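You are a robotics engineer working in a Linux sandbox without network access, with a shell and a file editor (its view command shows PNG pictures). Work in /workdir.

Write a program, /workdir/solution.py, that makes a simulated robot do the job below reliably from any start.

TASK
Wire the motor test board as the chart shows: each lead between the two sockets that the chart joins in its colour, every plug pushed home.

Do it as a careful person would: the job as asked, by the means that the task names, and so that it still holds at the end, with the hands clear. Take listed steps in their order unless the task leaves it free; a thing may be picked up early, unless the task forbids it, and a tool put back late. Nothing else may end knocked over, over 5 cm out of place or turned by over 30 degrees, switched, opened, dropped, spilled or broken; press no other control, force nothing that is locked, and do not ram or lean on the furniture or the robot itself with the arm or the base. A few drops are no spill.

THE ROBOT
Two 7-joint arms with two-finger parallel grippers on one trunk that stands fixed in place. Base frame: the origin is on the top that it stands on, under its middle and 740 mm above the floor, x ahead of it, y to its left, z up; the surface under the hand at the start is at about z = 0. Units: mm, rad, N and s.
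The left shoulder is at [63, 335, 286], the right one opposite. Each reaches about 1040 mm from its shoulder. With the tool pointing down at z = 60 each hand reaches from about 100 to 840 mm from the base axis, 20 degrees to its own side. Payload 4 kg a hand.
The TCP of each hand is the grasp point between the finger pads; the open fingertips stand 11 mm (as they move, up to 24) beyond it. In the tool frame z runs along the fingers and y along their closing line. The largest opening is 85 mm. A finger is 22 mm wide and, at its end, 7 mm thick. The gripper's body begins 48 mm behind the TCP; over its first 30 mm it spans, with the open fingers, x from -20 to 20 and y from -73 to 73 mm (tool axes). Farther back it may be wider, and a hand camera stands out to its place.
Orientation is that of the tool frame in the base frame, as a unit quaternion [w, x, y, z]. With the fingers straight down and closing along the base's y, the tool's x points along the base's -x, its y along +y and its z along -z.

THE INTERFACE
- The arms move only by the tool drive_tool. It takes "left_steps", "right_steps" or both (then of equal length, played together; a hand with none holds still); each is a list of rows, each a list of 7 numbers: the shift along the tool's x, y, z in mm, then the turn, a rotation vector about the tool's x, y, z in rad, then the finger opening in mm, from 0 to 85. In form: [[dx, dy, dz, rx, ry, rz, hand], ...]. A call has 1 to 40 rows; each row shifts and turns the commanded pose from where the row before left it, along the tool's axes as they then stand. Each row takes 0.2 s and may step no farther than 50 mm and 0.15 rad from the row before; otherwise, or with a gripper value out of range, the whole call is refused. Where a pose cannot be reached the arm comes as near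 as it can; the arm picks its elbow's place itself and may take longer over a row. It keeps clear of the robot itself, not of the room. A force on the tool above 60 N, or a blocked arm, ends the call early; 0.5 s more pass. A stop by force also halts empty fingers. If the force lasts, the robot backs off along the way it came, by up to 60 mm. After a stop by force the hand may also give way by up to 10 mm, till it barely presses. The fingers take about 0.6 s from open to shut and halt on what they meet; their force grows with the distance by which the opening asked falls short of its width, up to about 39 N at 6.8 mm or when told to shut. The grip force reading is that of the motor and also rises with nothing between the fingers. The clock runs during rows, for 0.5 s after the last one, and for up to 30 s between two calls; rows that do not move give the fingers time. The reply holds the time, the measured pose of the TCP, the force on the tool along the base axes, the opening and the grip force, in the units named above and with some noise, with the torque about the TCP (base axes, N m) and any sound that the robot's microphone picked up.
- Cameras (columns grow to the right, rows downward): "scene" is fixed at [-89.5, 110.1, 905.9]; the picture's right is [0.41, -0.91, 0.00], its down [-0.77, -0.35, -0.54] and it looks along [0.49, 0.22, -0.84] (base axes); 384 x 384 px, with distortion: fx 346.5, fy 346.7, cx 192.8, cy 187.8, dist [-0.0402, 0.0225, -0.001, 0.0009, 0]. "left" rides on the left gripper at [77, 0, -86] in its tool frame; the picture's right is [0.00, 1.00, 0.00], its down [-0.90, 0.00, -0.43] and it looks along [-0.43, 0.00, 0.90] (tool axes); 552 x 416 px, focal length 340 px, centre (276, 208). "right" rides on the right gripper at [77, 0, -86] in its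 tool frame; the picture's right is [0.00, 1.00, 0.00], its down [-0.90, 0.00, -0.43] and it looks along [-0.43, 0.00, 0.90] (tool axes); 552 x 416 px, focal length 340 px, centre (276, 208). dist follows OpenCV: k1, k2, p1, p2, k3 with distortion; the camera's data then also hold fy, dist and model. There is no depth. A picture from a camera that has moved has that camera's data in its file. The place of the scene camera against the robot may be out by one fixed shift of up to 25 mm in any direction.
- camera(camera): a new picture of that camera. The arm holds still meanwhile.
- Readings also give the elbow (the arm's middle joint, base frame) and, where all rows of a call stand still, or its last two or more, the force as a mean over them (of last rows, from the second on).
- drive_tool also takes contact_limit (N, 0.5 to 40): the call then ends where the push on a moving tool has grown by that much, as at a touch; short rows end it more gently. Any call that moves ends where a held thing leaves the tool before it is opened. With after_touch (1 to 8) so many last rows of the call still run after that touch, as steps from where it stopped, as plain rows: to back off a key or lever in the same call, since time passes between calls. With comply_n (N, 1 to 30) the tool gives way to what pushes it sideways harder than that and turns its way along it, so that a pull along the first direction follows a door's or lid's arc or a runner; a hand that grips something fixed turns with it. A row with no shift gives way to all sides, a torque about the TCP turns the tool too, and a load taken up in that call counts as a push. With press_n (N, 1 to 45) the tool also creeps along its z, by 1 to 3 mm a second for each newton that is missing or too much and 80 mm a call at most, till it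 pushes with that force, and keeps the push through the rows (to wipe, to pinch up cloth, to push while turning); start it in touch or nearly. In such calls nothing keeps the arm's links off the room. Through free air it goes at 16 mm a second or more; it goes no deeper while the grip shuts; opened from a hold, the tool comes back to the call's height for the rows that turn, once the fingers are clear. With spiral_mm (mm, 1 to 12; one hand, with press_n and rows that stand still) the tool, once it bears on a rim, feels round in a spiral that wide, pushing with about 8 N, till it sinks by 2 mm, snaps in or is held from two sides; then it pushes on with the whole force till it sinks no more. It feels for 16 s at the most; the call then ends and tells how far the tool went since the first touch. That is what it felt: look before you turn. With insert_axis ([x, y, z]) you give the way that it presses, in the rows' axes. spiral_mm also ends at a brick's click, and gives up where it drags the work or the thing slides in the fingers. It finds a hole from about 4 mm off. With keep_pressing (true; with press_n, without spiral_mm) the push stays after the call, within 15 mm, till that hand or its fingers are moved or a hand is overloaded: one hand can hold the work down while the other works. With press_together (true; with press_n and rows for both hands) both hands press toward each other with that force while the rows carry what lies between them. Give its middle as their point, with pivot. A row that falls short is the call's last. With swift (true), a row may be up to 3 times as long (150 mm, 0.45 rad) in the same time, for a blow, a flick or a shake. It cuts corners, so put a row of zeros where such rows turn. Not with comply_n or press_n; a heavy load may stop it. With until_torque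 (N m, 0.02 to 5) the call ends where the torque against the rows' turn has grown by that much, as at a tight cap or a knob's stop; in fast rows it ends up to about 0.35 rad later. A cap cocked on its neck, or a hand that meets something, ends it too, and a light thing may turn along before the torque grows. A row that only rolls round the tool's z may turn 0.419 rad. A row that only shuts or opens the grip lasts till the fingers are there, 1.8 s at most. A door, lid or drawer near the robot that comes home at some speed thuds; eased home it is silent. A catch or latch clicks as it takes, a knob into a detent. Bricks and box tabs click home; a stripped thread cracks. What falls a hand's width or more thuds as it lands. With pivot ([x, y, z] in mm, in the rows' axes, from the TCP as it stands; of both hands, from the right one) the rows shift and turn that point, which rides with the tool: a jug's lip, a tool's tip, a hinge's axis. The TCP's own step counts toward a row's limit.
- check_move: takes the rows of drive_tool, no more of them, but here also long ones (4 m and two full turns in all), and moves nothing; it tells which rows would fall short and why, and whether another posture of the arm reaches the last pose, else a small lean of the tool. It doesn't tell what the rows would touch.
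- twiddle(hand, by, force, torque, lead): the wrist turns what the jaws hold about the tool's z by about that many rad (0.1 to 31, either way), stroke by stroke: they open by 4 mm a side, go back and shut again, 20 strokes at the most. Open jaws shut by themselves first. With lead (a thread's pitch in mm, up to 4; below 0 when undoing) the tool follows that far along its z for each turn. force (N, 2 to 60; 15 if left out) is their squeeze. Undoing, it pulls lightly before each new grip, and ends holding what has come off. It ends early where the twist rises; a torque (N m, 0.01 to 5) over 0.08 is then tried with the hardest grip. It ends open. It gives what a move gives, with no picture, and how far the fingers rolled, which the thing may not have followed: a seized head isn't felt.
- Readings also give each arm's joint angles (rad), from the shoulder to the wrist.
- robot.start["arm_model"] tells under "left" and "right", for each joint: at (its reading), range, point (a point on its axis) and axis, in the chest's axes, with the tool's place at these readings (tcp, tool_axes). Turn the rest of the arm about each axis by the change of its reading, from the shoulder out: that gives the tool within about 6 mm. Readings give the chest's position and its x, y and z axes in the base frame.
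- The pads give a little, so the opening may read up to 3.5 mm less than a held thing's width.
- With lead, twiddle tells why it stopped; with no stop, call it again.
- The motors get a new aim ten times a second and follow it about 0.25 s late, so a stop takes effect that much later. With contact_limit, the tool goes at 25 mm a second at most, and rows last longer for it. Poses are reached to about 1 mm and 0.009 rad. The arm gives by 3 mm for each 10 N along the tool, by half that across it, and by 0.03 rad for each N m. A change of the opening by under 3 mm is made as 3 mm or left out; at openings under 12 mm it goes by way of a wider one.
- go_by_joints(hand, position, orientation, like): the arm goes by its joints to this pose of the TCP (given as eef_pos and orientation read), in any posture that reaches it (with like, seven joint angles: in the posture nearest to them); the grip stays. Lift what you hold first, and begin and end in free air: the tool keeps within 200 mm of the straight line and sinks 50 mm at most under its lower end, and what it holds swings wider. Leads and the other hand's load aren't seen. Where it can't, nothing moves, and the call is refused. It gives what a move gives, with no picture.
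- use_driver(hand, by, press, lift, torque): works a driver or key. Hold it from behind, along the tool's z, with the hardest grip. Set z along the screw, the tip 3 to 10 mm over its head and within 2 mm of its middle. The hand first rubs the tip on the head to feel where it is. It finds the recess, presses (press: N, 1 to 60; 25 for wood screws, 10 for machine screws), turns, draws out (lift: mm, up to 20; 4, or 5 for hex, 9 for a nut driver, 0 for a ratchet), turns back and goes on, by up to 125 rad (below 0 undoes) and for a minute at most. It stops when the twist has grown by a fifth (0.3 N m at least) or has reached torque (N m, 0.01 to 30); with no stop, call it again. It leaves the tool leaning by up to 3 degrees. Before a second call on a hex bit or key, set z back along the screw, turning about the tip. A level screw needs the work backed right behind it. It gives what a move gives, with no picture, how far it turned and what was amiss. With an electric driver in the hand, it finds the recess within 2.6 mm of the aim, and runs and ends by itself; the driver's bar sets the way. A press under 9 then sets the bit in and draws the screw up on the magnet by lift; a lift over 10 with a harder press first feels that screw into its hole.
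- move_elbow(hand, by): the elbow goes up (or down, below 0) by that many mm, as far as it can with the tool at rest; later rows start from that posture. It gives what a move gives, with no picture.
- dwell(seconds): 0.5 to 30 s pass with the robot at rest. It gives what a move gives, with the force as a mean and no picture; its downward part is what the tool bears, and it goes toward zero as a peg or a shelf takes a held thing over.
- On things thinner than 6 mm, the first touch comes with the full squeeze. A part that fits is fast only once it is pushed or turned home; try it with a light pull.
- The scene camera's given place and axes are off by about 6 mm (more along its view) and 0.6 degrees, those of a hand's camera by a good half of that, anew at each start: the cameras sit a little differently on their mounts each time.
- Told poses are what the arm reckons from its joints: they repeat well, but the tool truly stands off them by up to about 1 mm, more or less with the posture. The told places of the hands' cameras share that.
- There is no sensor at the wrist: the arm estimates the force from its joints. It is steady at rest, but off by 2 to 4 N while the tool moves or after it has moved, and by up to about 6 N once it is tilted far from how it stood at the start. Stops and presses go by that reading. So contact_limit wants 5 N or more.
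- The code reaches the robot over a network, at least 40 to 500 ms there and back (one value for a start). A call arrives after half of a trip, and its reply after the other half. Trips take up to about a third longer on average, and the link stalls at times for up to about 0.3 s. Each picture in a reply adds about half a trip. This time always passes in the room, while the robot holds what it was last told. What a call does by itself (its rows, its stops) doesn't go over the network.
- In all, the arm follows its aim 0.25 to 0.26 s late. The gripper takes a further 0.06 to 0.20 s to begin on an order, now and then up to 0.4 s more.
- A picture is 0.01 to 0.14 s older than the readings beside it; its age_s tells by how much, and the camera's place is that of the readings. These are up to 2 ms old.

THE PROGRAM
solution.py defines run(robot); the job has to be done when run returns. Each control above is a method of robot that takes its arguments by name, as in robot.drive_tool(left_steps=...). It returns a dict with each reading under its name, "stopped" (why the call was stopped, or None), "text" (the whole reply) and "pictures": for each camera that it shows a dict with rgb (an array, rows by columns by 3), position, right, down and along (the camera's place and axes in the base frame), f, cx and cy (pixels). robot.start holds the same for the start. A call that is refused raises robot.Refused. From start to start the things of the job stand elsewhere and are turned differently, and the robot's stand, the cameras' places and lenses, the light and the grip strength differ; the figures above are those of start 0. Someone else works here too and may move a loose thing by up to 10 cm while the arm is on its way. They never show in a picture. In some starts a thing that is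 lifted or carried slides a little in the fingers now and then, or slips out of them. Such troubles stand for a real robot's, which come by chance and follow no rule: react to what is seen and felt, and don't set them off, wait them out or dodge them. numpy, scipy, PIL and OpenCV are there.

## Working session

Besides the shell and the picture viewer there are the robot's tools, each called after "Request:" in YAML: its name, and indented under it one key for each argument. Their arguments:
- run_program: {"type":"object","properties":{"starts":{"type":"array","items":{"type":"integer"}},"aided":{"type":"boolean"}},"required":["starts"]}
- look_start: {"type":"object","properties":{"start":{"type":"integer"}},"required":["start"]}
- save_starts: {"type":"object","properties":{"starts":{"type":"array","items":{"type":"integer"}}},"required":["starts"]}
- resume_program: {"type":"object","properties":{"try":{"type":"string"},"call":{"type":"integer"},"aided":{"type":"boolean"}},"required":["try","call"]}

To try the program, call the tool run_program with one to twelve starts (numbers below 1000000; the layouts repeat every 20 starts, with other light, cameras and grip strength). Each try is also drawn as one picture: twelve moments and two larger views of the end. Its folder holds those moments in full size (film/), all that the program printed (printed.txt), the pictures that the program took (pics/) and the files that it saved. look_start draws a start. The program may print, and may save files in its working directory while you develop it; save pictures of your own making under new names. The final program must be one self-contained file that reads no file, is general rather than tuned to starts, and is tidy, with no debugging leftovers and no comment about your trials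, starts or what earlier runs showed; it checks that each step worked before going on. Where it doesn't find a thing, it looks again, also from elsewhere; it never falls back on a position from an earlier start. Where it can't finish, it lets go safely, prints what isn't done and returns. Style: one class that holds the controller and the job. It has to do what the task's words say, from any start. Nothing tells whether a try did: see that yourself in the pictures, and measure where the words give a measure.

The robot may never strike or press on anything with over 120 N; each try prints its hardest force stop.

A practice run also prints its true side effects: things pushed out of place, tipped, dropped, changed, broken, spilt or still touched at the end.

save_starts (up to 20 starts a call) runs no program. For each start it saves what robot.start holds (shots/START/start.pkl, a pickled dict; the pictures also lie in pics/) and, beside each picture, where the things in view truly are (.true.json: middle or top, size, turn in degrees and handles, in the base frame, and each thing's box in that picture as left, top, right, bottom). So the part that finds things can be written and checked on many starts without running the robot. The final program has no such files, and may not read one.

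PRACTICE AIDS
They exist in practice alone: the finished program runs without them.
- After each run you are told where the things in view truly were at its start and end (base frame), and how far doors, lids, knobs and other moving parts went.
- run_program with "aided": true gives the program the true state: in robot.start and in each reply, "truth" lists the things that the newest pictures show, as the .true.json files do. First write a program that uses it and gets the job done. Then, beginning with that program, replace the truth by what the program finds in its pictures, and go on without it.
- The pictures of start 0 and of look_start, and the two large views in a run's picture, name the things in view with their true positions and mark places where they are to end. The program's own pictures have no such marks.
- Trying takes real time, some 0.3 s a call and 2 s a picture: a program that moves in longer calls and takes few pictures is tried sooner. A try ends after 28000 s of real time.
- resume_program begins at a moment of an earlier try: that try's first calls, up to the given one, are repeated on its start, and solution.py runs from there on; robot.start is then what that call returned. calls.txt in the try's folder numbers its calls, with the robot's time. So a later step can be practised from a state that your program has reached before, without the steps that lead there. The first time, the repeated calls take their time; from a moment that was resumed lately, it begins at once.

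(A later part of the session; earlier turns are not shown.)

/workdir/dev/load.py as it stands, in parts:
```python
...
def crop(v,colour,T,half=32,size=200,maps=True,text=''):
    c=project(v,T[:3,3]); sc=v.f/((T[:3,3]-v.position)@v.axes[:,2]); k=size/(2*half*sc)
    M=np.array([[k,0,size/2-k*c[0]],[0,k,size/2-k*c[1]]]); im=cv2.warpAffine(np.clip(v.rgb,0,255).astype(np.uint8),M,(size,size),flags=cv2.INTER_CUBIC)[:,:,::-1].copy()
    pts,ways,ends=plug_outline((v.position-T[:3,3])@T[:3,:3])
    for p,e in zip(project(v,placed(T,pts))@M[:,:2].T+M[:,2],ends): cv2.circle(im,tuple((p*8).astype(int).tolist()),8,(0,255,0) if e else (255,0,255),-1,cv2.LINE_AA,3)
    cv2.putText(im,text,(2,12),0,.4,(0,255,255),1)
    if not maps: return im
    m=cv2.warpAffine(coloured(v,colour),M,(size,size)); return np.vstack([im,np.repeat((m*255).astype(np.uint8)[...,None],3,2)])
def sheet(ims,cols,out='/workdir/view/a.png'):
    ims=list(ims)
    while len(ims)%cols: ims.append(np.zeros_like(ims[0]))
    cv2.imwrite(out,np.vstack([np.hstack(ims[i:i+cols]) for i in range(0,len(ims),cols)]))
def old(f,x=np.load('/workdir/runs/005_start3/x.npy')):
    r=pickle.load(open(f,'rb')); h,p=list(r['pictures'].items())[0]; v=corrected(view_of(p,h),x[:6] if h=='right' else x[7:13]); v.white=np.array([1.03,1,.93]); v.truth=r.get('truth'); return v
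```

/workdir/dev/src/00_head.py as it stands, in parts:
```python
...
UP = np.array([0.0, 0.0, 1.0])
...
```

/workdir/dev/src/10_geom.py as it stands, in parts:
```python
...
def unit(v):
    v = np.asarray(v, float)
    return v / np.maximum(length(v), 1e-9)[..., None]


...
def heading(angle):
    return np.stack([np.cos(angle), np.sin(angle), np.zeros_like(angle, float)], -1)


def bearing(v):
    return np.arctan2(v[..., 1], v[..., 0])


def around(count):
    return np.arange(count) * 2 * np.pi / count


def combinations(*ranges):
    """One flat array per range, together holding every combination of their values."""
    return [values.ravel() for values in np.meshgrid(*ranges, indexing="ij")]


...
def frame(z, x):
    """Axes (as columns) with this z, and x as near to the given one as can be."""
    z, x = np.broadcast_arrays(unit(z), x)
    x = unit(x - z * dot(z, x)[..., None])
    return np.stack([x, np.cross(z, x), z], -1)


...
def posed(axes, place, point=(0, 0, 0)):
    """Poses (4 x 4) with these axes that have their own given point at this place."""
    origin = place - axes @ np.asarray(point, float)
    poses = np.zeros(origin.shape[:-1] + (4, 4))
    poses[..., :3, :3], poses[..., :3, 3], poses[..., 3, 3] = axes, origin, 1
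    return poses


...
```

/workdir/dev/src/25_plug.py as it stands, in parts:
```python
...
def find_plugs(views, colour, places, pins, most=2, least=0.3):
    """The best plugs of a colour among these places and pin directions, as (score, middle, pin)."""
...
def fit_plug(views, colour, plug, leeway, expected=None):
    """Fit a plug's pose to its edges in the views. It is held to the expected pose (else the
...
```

View /workdir/view/a.png

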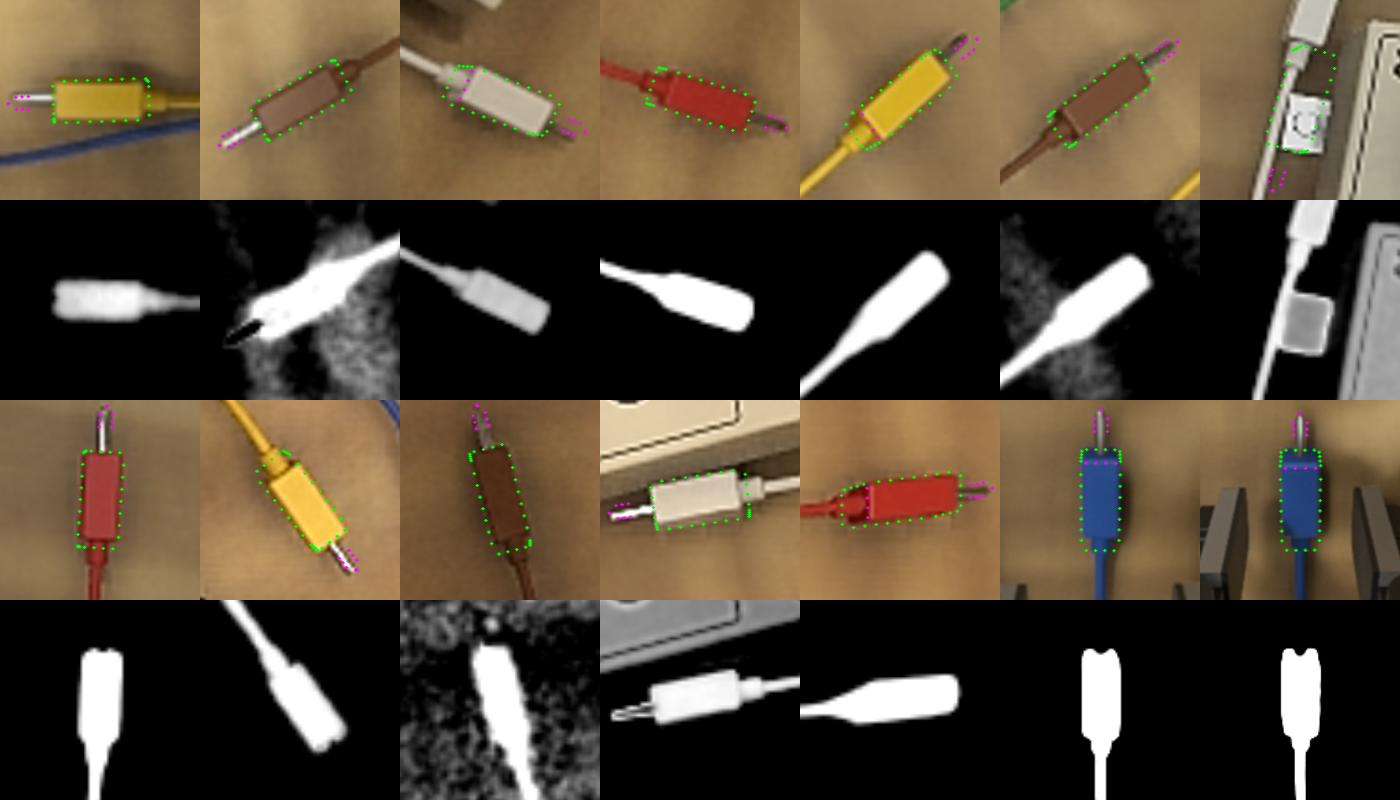

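```bash
cd /workdir/dev; grep -n "truth" ../runs/005_start3/printed.txt | sed -n '13,16p;29,34p' | cut -c1-160; cat > t2.py <<'E'
from load import *
import load
ims=[]
cone=np.array([[0,0,-1.]]+[unit(heading(a)*np.tan(t)-UP) for t,k in((.25,6),(.5,12),(.75,16)) for a in around(k)])
def hang(fs,c):
    vs=[old(f'../runs/{f}.pkl') for f in fs]; g=np.arange(-40,41,2.5); P=np.column_stack(combinations(g,g,g))+c
    sc,m,pin=find_plugs(vs,'blue',P,cone,1)[0]
    T,s=max((fit_plug(vs,'blue',posed(frame(pin,heading(a)),m),[5,5,5,.3,.3,.4]) for a in(0,.5,1.05)),key=lambda x:x[1])
    print(round(sc,2),m,T[:3,3],T[:3,2],np.degrees(bearing(T[:3,0])).round(),round(s,2),[t['centre'] for t in vs[-1].truth or [] if t['name']=='blue plug'])
    ims.extend(crop(v,'blue',T,size=330,maps=False,half=28) for v in vs); return vs,T
hang(['005_start3/sw13','005_start3/hang2','005_start3/hang3'],[280,-30,170])
hang(['005_start3/sb13','005_start3/hangb2'],[280,-20,160])
hang(['007_start3/rel','007_start3/arch','007_start3/archl'],[321,-30,45])
for f in('plug40','plugtouch'):
    v=old(f'../runs/003_start3/{f}.pkl'); T,s=fit_plug([v],'blue',posed(frame(np.array([-1.,0,0]),UP),np.array([249,133,6.])),[1,4,4,.3,.04,.03]); ims.append(crop(v,'blue',T,size=330,maps=False,half=28))
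sheet(ims,5)
E
python t2.py
```

```text
105:   truth 92.0 [([271.0, -18.0, 149.0], 170.0, 2), ([281.0, 43.0, 349.0], 170.0, 94)]
107:   truth 93.6 [([271.0, -18.0, 149.0], 170.0, 2), ([281.0, 43.0, 349.0], 170.0, 94)]
120:   truth 98.0 [([271.0, -16.0, 148.0], -179.0, 0), ([281.0, 43.0, 349.0], 170.0, 94)]
126:   truth 100.2 [([279.0, -56.0, 308.0], -179.0, 15), ([282.0, 22.0, 180.0], 170.0, 94)]
159:   truth 123.3 [([279.0, -56.0, 308.0], -179.0, 15), ([267.0, -25.0, 154.0], -165.0, 18)]
161:   truth 124.9 [([279.0, -56.0, 308.0], -179.0, 15), ([267.0, -25.0, 154.0], -165.0, 18)]
173:   truth 129.6 [([279.0, -56.0, 308.0], -180.0, 15), ([267.0, -36.0, 152.0], -179.0, 20)]
181:   truth 134.6 [([281.0, -54.0, 85.0], -179.0, 1), ([252.0, 44.0, 68.0], -179.0, 20)]
1.0 [267.5   7.5 137.5] [269.88   5.89 139.54] [-0.    0.09 -1.  ] 82.0 0.37 [[271.0, -12.0, 148.0], [281.0, 43.0, 349.0]]
1.0 [265.  -60.  132.5] [267.13 -51.95 140.84] [-0.12  0.32 -0.94] 10.0 0.57 [[279.0, -56.0, 308.0], [267.0, -25.0, 154.0]]
0.95 [321. -30.  45.] [321.18 -31.39  49.13] [ 0.02  0.12 -0.99] 74.0 0.4 [[322.0, -33.0, 52.0], [253.0, 10.0, 40.0]]
```

View /workdir/view/a.png

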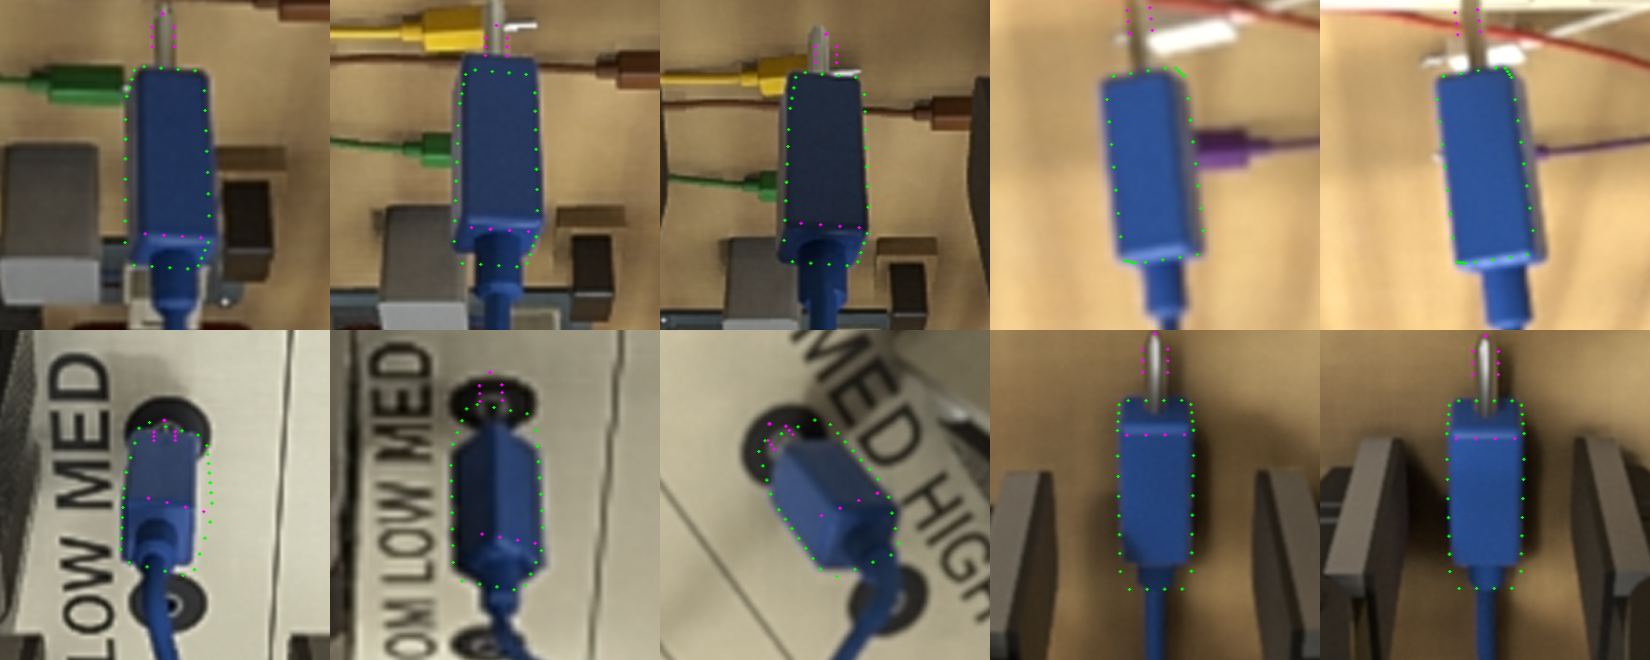

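```bash
cd /workdir; ls dev dev/src runs; wc -l dev/src/*.py
```

```text
dev:
ba0.py
build.sh
cal.py
e1.py
e2.py
e3.py
e4.py
e5.py
geo.py
hook.py
kin.py
lib0.py
load.py
mo.py
ortho.py
src
t2.py
t_board.py
t_chart.py
t_dry.py
t_lie.py

dev/src:
00_head.py
10_geom.py
15_colour.py
20_board.py
25_plug.py
30_arm.py
80_class.py
90_job.py
99_run.py

runs:
002_start1
003_start3
004_start3
005_start3
006_start3
007_start3
009_start4
010_start0
010_start12
010_start15
010_start16
010_start19
010_start2
010_start25
010_start33
010_start7
   65 dev/src/00_head.py
  125 dev/src/10_geom.py
   23 dev/src/15_colour.py
  141 dev/src/20_board.py
  135 dev/src/25_plug.py
   87 dev/src/30_arm.py
  203 dev/src/80_class.py
   13 dev/src/90_job.py
    4 dev/src/99_run.py
  796 total
```

```bash
cd /workdir/dev; cat src/00_head.py src/10_geom.py src/15_colour.py
```

```text
"""Wire the motor test board as its chart shows.

A plug that lies flat cannot be pushed into an upright socket with the grip that
picked it up, so each lead is passed between the hands: one lifts it by a plug,
the other takes the plug that hangs down, then the first lets go and takes its
own plug again as it hangs. Both plugs, now held pin down, are set in and pushed home.
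"""
import itertools
from types import SimpleNamespace

import cv2
import numpy as np
from scipy import ndimage
from scipy.optimize import least_squares
from scipy.spatial.transform import Rotation

HANDS = ("left", "right")
OTHER = {"left": "right", "right": "left"}
UP = np.array([0.0, 0.0, 1.0])

# The board, in its own frame: x away from the user, y to the left (mm).
BOARD_TOP = 26.0
BOARD_HALF = np.array([120.0, 130.0])
SOCKET_RADIUS = 8.0
SOCKETS = {
    "COM": (40, 100), "LOW": (40, 60), "MED": (40, 20), "HIGH": (40, -20),
    "RUN": (40, -60), "START": (40, -100), "N": (-30, 105), "3": (-30, 52),
    "2": (-30, 17), "1": (-30, -18), "A": (-30, -70), "B": (-30, -105),
    "L": (-85, 105), "IN": (-85, 52),
}
SOCKET_XY = np.array(list(SOCKETS.values()), float)
# What stands on it, as boxes (low corner, high corner): itself, motor, shaft, switch, capacitor.
BOARD_BOXES = np.array([
    [[-120, -130, 0], [120, 130, BOARD_TOP]], [[63, -27, 0], [124, 25, 86]],
    [[80, -62, 0], [107, -27, 69]], [[-100, -23, 0], [-69, 23, 43]],
    [[-101, -106, 0], [-69, -67, 46]]], float)

# What stands round it: table, wall, chart (in three steps), standing card (two), spare parts.
BENCH_BOXES = np.array([
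    [[-2000, -2000, -50], [2000, 2000, 0]], [[410, -2000, 0], [500, 2000, 2000]],
    [[248, -172, 0], [410, 172, 70]], [[277, -172, 0], [410, 172, 160]],
    [[305, -172, 0], [410, 172, 370]], [[165, 355, 0], [410, 750, 100]],
    [[200, 355, 0], [410, 750, 300]], [[-80, 383, 0], [110, 800, 70]]], float)

# Lead colours: hue and its leeway (degrees), least saturation. The board's face is cream.
HUES = {"red": (4, 10, 0.13), "brown": (23, 8, 0.06), "yellow": (51, 8, 0.16), "green": (124, 30, 0.06),
        "blue": (-137, 20, 0.09), "purple": (-91, 20, 0.07)}
COLOURS = (*HUES, "white")
CREAM = np.array([1.012, 1.0, 0.932])

# A plug, about the middle of its square body, with z along its pin (mm).
BODY_HALF = np.array([6.0, 6.0, 15.0])
PIN_RADIUS, PIN_TIP = 2.0, 29.5
LEAD_SPAN = 238.0

# The arm's links, and the hand camera's place and axes in the tool frame.
UPPER_ARM, FOREARM, WRIST = 421.0, 314.5, 310.0
JOINT_SIGNS = {"left": np.ones(7), "right": np.array([-1, 1, -1, 1, -1, 1, -1])}
CAMERA_AT = np.array([77.0, 0.0, -86.0])
CAMERA_AXES = np.array([[0, -0.903, -0.43], [1, 0, 0], [0, -0.43, 0.903]])
# The hand's bulk as balls (x, y, z, radius) in the tool frame.
HAND_BALLS = np.array([
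    [0, 0, -12, 20], [0, 25, -28, 19], [0, -25, -28, 19], [0, 46, -62, 23], [0, -46, -62, 23],
    [0, 0, -75, 32], [-42, 0, -99, 23], [80, 0, -97, 25], [58, 30, -151, 28], [58, -30, -151, 28],
    [0, 0, -120, 41], [0, 0, -165, 43], [0, 0, -215, 45], [0, 0, -265, 47]], float)


class Trouble(Exception):
    """A step did not work out."""


def length(v):
    return np.linalg.norm(v, axis=-1)


def unit(v):
    v = np.asarray(v, float)
    return v / np.maximum(length(v), 1e-9)[..., None]


def dot(a, b):
    return np.sum(a * b, -1)


def wrap(angle):
    return (angle + np.pi) % (2 * np.pi) - np.pi


def heading(angle):
    return np.stack([np.cos(angle), np.sin(angle), np.zeros_like(angle, float)], -1)


def bearing(v):
    return np.arctan2(v[..., 1], v[..., 0])


def around(count):
    return np.arange(count) * 2 * np.pi / count


def combinations(*ranges):
    """One flat array per range, together holding every combination of their values."""
    return [values.ravel() for values in np.meshgrid(*ranges, indexing="ij")]


def turned(vectors):
    """The rotation matrices of rotation vectors."""
    return Rotation.from_rotvec(vectors).as_matrix()


def turn_of(matrices):
    return Rotation.from_matrix(matrices).as_rotvec()


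def yawed(angle):
    return turned(np.multiply.outer(angle, UP))


def frame(z, x):
    """Axes (as columns) with this z, and x as near to the given one as can be."""
    z, x = np.broadcast_arrays(unit(z), x)
    x = unit(x - z * dot(z, x)[..., None])
    return np.stack([x, np.cross(z, x), z], -1)


def leaning(azimuth, lean=0.0):
    """Tool axes with the camera towards azimuth and the wrist leant that way from upright."""
    side, lean = heading(azimuth), np.asarray(lean)[..., None]
    return frame(-UP * np.cos(lean) - side * np.sin(lean), side)


def posed(axes, place, point=(0, 0, 0)):
    """Poses (4 x 4) with these axes that have their own given point at this place."""
    origin = place - axes @ np.asarray(point, float)
    poses = np.zeros(origin.shape[:-1] + (4, 4))
    poses[..., :3, :3], poses[..., :3, 3], poses[..., 3, 3] = axes, origin, 1
    return poses


def shifted(poses, by):
    return posed(poses[..., :3, :3], poses[..., :3, 3] + by)


def placed(poses, points):
    """Points (n x 3) of each pose's own frame in the base frame."""
    return points @ np.swapaxes(poses[..., :3, :3], -1, -2) + poses[..., None, :3, 3]


def project(view, points):
    local = (np.asarray(points, float) - view.position) @ view.axes
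    return view.centre + view.f * local[..., :2] / np.maximum(local[..., 2:], 1e-6)


def ray(view, pixels):
    flat = (np.asarray(pixels, float) - view.centre) / view.f
    return np.concatenate([flat, np.ones_like(flat[..., :1])], -1) @ view.axes.T


def on_level(view, pixels, z):
    way = ray(view, pixels)
    return view.position + way * (z - view.position[2]) / way[..., 2:]


def sample(image, pixels, outside=0.0):
    """The image's values at pixels of any shape."""
    flat = np.clip(pixels, -9, 9999).reshape(-1, 2).astype(np.float32)
    padded = np.resize(flat, (-(-len(flat) // 512), 512, 2))
    values = cv2.remap(image, padded[..., 0], padded[..., 1], cv2.INTER_LINEAR,
                       borderValue=(outside,) * 4)
    values = values.reshape(-1, *image.shape[2:])[:len(flat)]
    return values.reshape(pixels.shape[:-1] + image.shape[2:])


def in_picture(view, pixels, border=1):
    size = np.array(view.rgb.shape[1::-1])
    return np.all((pixels >= border) & (pixels <= size - 1 - border), -1)


def corrected(view, error):
    """The view as taken by a camera that sits off its told place (mm) and axes (mrad)."""
    return SimpleNamespace(**{**vars(view), "position": view.told_position + view.told_axes @ error[:3],
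                              "axes": view.told_axes @ turned(error[3:] / 1000)})


def view_of(picture, hand):
    axes = np.column_stack([picture[k] for k in ("right", "down", "along")]).astype(float)
    position = np.array(picture["position"], float)
    return SimpleNamespace(hand=hand, rgb=np.asarray(picture["rgb"], np.float32), f=picture["f"],
                           centre=np.array([picture["cx"], picture["cy"]]) - 0.5,
                           position=position, axes=axes, told_position=position, told_axes=axes, maps={})


def ramp(x):
    return np.clip(0.5 + x, 0, 1)


def likeness(rgb, colour):
    """How much (0 to 1) white-balanced colours look like a lead's."""
    red, green, blue = np.moveaxis(rgb, -1, 0)
    total = red + green + blue
    tint = (red - (green + blue) / 2 + 0.866j * (green - blue)) / (total + 25)
    if colour == "white":
        return ramp((0.03 - np.abs(tint)) / 0.06) * ramp((total - 210) / 120)
    hue, leeway, least = HUES[colour]
    off = np.degrees(np.abs(wrap(np.angle(tint) - np.radians(hue))))
    return ramp((leeway - off) / (0.8 * leeway)) * ramp((np.abs(tint) - least) / (0.7 * least))


def coloured(view, colour):
    """The view's map of where this colour is."""
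    if colour not in view.maps:
        view.maps[colour] = likeness(cv2.GaussianBlur(view.rgb, (0, 0), 0.7) / view.white, colour).astype(np.float32)
    return view.maps[colour]
```

```bash
cd /workdir/dev; cat src/20_board.py src/25_plug.py
```

```text
def dark_spots(view, plane, low, high):
    """Where dark discs of a socket's size lie in a plane (a pose), between two of its corners."""
    step = 1.5
    flat = np.stack(np.meshgrid(*(np.arange(a, b, step) for a, b in zip(low, high))), -1)
    pixels = project(view, flat @ plane[:3, :2].T + plane[:3, 3])
    level = np.log(sample(view.rgb.min(2), pixels) + 10)
    steps = []
    for way in heading(around(12))[:, 1::-1] / step:
        inner, outer = (np.roll(level, np.round(-way * r).astype(int), (0, 1)) for r in (5.5, 11.0))
        steps.append(outer - inner)
    score = ndimage.uniform_filter(np.sort(steps, 0)[2:6].mean(0), 2) * in_picture(view, pixels, 6)
    peaks = (score == ndimage.maximum_filter(score, 11)) & (score > 0.35)
    return flat[peaks][np.argsort(-score[peaks])[:30]]


def socket_spots(view):
    return dark_spots(view, posed(np.eye(3), UP * BOARD_TOP), (-50, -550), (900, 750))


def match_board(spots):
    """The board's (x, y, yaw) that explains most spots, and how many it explains."""
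    best, found = 0, None
    model, seen = SOCKET_XY @ [1, 1j], spots @ [1, 1j]
    for a, b in itertools.combinations(seen, 2):
        if abs(b - a) < 60:
            continue
        spans = model[None] - model[:, None]
        for i, j in zip(*np.nonzero(np.abs(np.abs(spans) - abs(b - a)) < 2 + 0.03 * abs(b - a))):
            turn = (b - a) / spans[i, j]
            gaps = np.abs((a + (model - model[i]) * turn)[:, None] - seen)
            hit = gaps.min(1) < 4
            if hit.sum() > best:
                own, other = model[hit], seen[gaps.argmin(1)[hit]]
                yaw = np.angle(np.vdot(own - own.mean(), other - other.mean()))
                middle = other.mean() - own.mean() * np.exp(1j * yaw)
                best, found = hit.sum(), np.array([middle.real, middle.imag, yaw])
    return found, best


def socket_pixel(view, near):
    """The pixel of the middle of the socket near this point, from its rim; None if unclear."""
    grey = view.rgb.mean(2)
    ways = heading(around(32))
    terms = np.column_stack([ways[:, :2], np.ones(32)])
    middle = np.array(near, float)
    for span in (4.0, 2.5, 2.0):
        radii = SOCKET_RADIUS + np.linspace(-span, span, 25)
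        pixels = project(view, middle + ways[:, None] * radii[:, None])
        if not in_picture(view, pixels).all():
            return None
        profile = sample(grey, pixels)
        rise = np.maximum(np.diff(profile), 0) ** 2
        rim = rise @ (radii[1:] + radii[:-1]) / 2 / (rise.sum(1) + 1e-6)
        good = profile[:, -1] > 1.3 * profile[:, 2]
        for _ in range(3):
            if good.sum() < 18:
                return None
            fit = np.linalg.lstsq(terms[good], rim[good], rcond=None)[0]
            miss = np.abs(rim - terms @ fit)
            good &= miss < max(0.3, 2.5 * np.median(miss[good]))
        middle[:2] += fit[:2]
    if good.sum() < 20 or miss[good].mean() > 0.3 or abs(fit[2] - SOCKET_RADIUS) > 0.8:
        return None
    return project(view, middle)


def on_board(board, points):
    """Points of the board's frame in the base frame."""
    return np.asarray(points, float) @ yawed(board[2]).T + [board[0], board[1], 0]


def to_board(board, points):
    return (np.asarray(points, float) - [board[0], board[1], 0]) @ yawed(board[2])


def socket_places(board):
    return on_board(board, np.column_stack([SOCKET_XY, np.full(len(SOCKET_XY), BOARD_TOP)]))


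def fit_board(views, board):
    """The board's place and each hand camera's mounting error, from the sockets in these views."""
    def unpack(x):
        return x[:3] / [1, 1, 1000], {"left": x[3:9], "right": x[9:]}

    def misses(x, sightings):
        board, errors = unpack(x)
        places = socket_places(board)
        gaps = [(project(corrected(view, errors[view.hand]), places[seen]) - pixels).ravel() / 0.5
                for view, seen, pixels in sightings]
        return np.concatenate(gaps + [x[3:] / np.tile([5, 5, 5, 9, 9, 9], 2)])

    sightings = []
    for view in views:
        own, count = match_board(socket_spots(view))
        if count < 8 or length(own[:2] - board[:2]) > 25:
            continue
        pixels = [socket_pixel(view, place) for place in socket_places(own)]
        seen = [i for i, pixel in enumerate(pixels) if pixel is not None]
        if len(seen) >= 4:
            sightings.append((view, seen, np.array([pixels[i] for i in seen])))
    if any(sum(view.hand == hand for view, _, _ in sightings) < 2 for hand in HANDS):
        raise Trouble("the board's sockets are not seen clearly enough")
    start = np.concatenate([board * [1, 1, 1000], np.zeros(12)])
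    return unpack(least_squares(misses, start, loss="soft_l1", args=(sightings,)).x)


def board_white(views, board):
    """How white looks in these views of the board, scaled to a green of 1."""
    x, y = combinations(np.arange(-110, 20, 6), np.arange(-120, 121, 6))
    face = on_board(board, np.column_stack([x, y, np.full(len(x), BOARD_TOP)]))
    colours = np.concatenate([sample(view.rgb, project(view, face)) for view in views])
    colours = colours[colours[:, 1] > 0.7 * np.percentile(colours[:, 1], 70)]
    if np.mean(colours.max(1) < 245) > 0.1:
        colours = colours[colours.max(1) < 245]
    return np.median(colours / colours[:, 1:2], 0) / CREAM


def chart_pairs(view, board):
    """The two sockets that the chart joins in each colour; None if it cannot be read."""
    for lean, scale in itertools.product((0.35, 0.15, 0.55), (1.22, 1.28, 1.16, 1.34, 1.1, 1.04)):
        rise = yawed(board[2]) @ [np.sin(lean), 0, np.cos(lean)]
        plane = posed(frame(np.cross(rise, heading(board[2] + np.pi / 2)), rise), on_board(board, [300, 0, 150]))
        spots = dark_spots(view, plane, (-150, -230), (150, 230))
        layout, count = match_board(spots / scale)
        if count < 10 or abs(layout[2]) > 0.3:
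            continue
        gaps = length(socket_places(layout)[:, None, :2] - spots / scale)
        seen = gaps.min(1) < 6
        pixels = project(view, spots[gaps.argmin(1)[seen]] @ plane[:3, :2].T + plane[:3, 3])
        warp = cv2.findHomography(SOCKET_XY[seen], pixels)[0]
        rings = SOCKET_XY[:, None, None] + np.multiply.outer([3.0, 11.0], heading(around(16))[:, :2])
        colours = sample(view.rgb, cv2.perspectiveTransform(rings.reshape(1, -1, 2), warp).reshape(rings.shape))
        dots = 160 * np.median(colours[:, 0], 1) / (np.percentile(colours[:, 1], 65, 1) + 1)
        likes = np.array([likeness(dots, colour) for colour in COLOURS])
        pairs = {colour: [name for name, best, like in zip(SOCKETS, likes.argmax(0), likes.max(0))
                          if best == index and like > 0.3] for index, colour in enumerate(COLOURS)}
        if all(len(pair) == 2 for pair in pairs.values()):
            return pairs
    return None


# Places about a plug (along its pin, across it) that have its colour (+) or have not (-).
PLUG_PATTERN = np.array(
    [[along, across, 0.8 / 8] for along in (-11, -4, 4, 11) for across in (-3, 3)]
    + [[along, 0, 0.2 / 2] for along in (-20, -25)]
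    + [[along, across, -0.6 / 6] for along in (-10, 0, 10) for across in (-12, 12)]
    + [[23, across, -0.3 / 3] for across in (-3, 0, 3)] + [[-26, across, -0.1 / 2] for across in (-7, 7)])


def plug_scores(views, colour, middles, pins):
    """How well plugs with these middles and pin directions match each view; nan outside it."""
    scores = []
    for view in views:
        across = unit(np.cross(pins, middles - view.position))
        points = middles[:, None] + pins[:, None] * PLUG_PATTERN[:, :1] + across[:, None] * PLUG_PATTERN[:, 1:2]
        score = sample(coloured(view, colour), project(view, points)) @ PLUG_PATTERN[:, 2]
        scores.append(np.where(in_sight(view, middles), score, np.nan))
    return np.array(scores)


def in_sight(view, points):
    """Whether points lie in the picture, and not where the open fingers show in it."""
    pixels = project(view, points)
    aside, below = np.abs(pixels[..., 0] - view.centre[0]), pixels[..., 1] - view.centre[1]
    return in_picture(view, pixels, 10) & ((below < 45) | (aside < 100))


def agreed(scores):
    """The views' mean score, lowered by their worst one and where few of them see the place."""
    count = np.isfinite(scores).sum(0)
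    worst = np.nan_to_num(scores, nan=1.0).min(0)
    return (np.nansum(scores, 0) + worst * (count > 0)) / (count + 1 + 0.3 * (count < len(scores)))


def find_plugs(views, colour, places, pins, most=2, least=0.3):
    """The best plugs of a colour among these places and pin directions, as (score, middle, pin)."""
    hits = agreed(np.array([np.where(in_sight(view, places), sample(coloured(view, colour), project(view, places)), np.nan)
                            for view in views]))
    places = places[hits > 0.25]
    if not len(places):
        return []
    places = places[::-(-len(places) // 12000)]
    scores = np.array([agreed(plug_scores(views, colour, places, np.broadcast_to(pin, places.shape))) for pin in pins])
    pins, scores = pins[scores.argmax(0)], scores.max(0)
    found = []
    while len(found) < most and scores.max() > least:
        best = scores.argmax()
        found.append((scores[best], places[best], pins[best]))
        scores[length(places - places[best]) < 26] = 0
    return found


def plug_outline(eye):
    """Points on the edges of a plug as seen from eye (in its frame): place, way outwards, and
    whether the plug's colour ends there."""
    points, ways, ends = [], [], []
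    for along, (a, b) in enumerate(((1, 2), (0, 2), (0, 1))):
        for signs in itertools.product((-1, 1), repeat=2):
            corner = np.zeros(3)
            corner[[a, b]] = signs * BODY_HALF[[a, b]]
            facing = (signs * unit(eye - corner)[[a, b]])
            inner = facing.min() > 0.3
            if facing.max() > 0 and (inner or facing.min() < 0):
                way = unit(np.cross(np.eye(3)[along], eye - corner))
                for share in np.linspace(-0.75, 0.75, 7 if along == 2 else 4):
                    points.append(corner + np.eye(3)[along] * BODY_HALF[along] * share)
                    ways.append(way * np.sign(way @ corner))
                    ends.append(not inner)
    across = unit(np.cross(UP, eye))
    onward = np.cross(unit(eye), across)
    for along, way in [*itertools.product((23, 25, 27), (across, -across))] + [(PIN_TIP - PIN_RADIUS, onward)] * 2:
        points.append(UP * along + way * PIN_RADIUS)
        ways.append(way)
        ends.append(False)
    return np.array(points), np.array(ways), np.array(ends)


def plug_edges(view, colour, plug, reach):
    """The outline's points, their image normals, the edges found near them and how clear those are."""
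    points, ways, ends = plug_outline((view.position - plug[:3, 3]) @ plug[:3, :3])
    pixels = project(view, placed(plug, points))
    normals = project(view, placed(plug, points + ways)) - pixels
    scale, normals = length(normals).mean(), unit(normals)
    offsets = np.arange(-16, 16.1, 0.5)
    lines = pixels[:, None] + normals[:, None] * offsets[:, None]
    shades = np.sqrt(sample(cv2.GaussianBlur(view.rgb, (0, 0), 0.6), lines) + 10)
    own = sample(coloured(view, colour), lines)
    change = length(np.roll(shades, 1, 1) - np.roll(shades, -1, 1))
    border = np.where(ends[:, None], 0.1 + np.maximum(np.roll(own, 4, 1) - np.roll(own, -4, 1), 0), 0.5)
    window = np.where(ends, reach, min(reach, 1.0))[:, None] * scale + 0.5
    strength = change * border * np.exp(-(offsets / window) ** 2 / 2) * (np.abs(offsets) < 14)
    peak = offsets[strength.argmax(1)]
    near = change ** 3 * (np.abs(offsets - peak[:, None]) < 1.1) + 1e-9
    shift = near @ offsets / near.sum(1)
    clear = np.tanh(strength.max(1) / 0.5) * np.where(ends, 1.0, 0.5) * in_picture(view, pixels, 4)
    return points, normals, pixels + normals * shift[:, None], clear


def fit_plug(views, colour, plug, leeway, expected=None):
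    """Fit a plug's pose to its edges in the views. It is held to the expected pose (else the
    first) by leeway: mm along and rad about that pose's own axes. Gives the pose and its support."""
    expected = plug if expected is None else expected
    back = np.linalg.inv(expected) @ plug
    state = np.concatenate([back[:3, 3], turn_of(back[:3, :3])])
    nudges = np.vstack([np.zeros(6), np.eye(6) * 1e-3])
    for reach in (2.5, 2.0, 1.4, 1.0, 0.7, 0.7):
        poses = expected @ posed(turned((state + nudges)[:, 3:]), (state + nudges)[:, :3])
        edges = [plug_edges(view, colour, poses[0], reach) for view in views]
        misses = np.concatenate([dot(project(view, placed(poses, points)) - found, normals)
                                 for view, (points, normals, found, _) in zip(views, edges)], 1)
        clear = np.concatenate([edge[3] for edge in edges])
        slopes, step = (misses[1:] - misses[0]).T / 1e-3, np.zeros(6)
        for _ in range(3):
            weights = clear / (1 + ((misses[0] + slopes @ step) / reach) ** 2)
            step = -np.linalg.solve((slopes.T * weights) @ slopes + np.diag(np.power(leeway, -2.0)),
                                    (slopes.T * weights) @ misses[0] + state * np.power(leeway, -2.0))
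        state += step
    support = weights.sum() / sum(len(edge[3]) for edge in edges)
    return expected @ posed(turned(state[3:]), state[:3]), support


def lying_plugs(views, colour, board, low, high):
    """The plugs of a colour that lie between two corners (board frame), on the table or the board."""
    x, y, z = combinations(np.arange(low[0], high[0], 2.5), np.arange(low[1], high[1], 2.5), [8.0, BOARD_TOP + 8])
    places = np.column_stack([x, y, z])
    raised = np.all(np.abs(places[:, :2]) < BOARD_HALF + 3, 1)
    free = box_gaps(places, np.concatenate([BOARD_BOXES[1:], BENCH_BOXES[1:]])) > 2
    places = on_board(board, places[free & (raised == (z > BOARD_TOP))])
    plugs = []
    for score, middle, pin in find_plugs(views, colour, places, heading(around(32)), most=3):
        seeing = [view for view in views if in_sight(view, middle)]
        plug, support = fit_plug(seeing, colour, posed(frame(pin, UP), middle - 2 * UP), [2, 4, 4, 0.3, 0.04, 0.03])
        plugs.append(SimpleNamespace(pose=plug, score=score, support=support))
    return plugs
```

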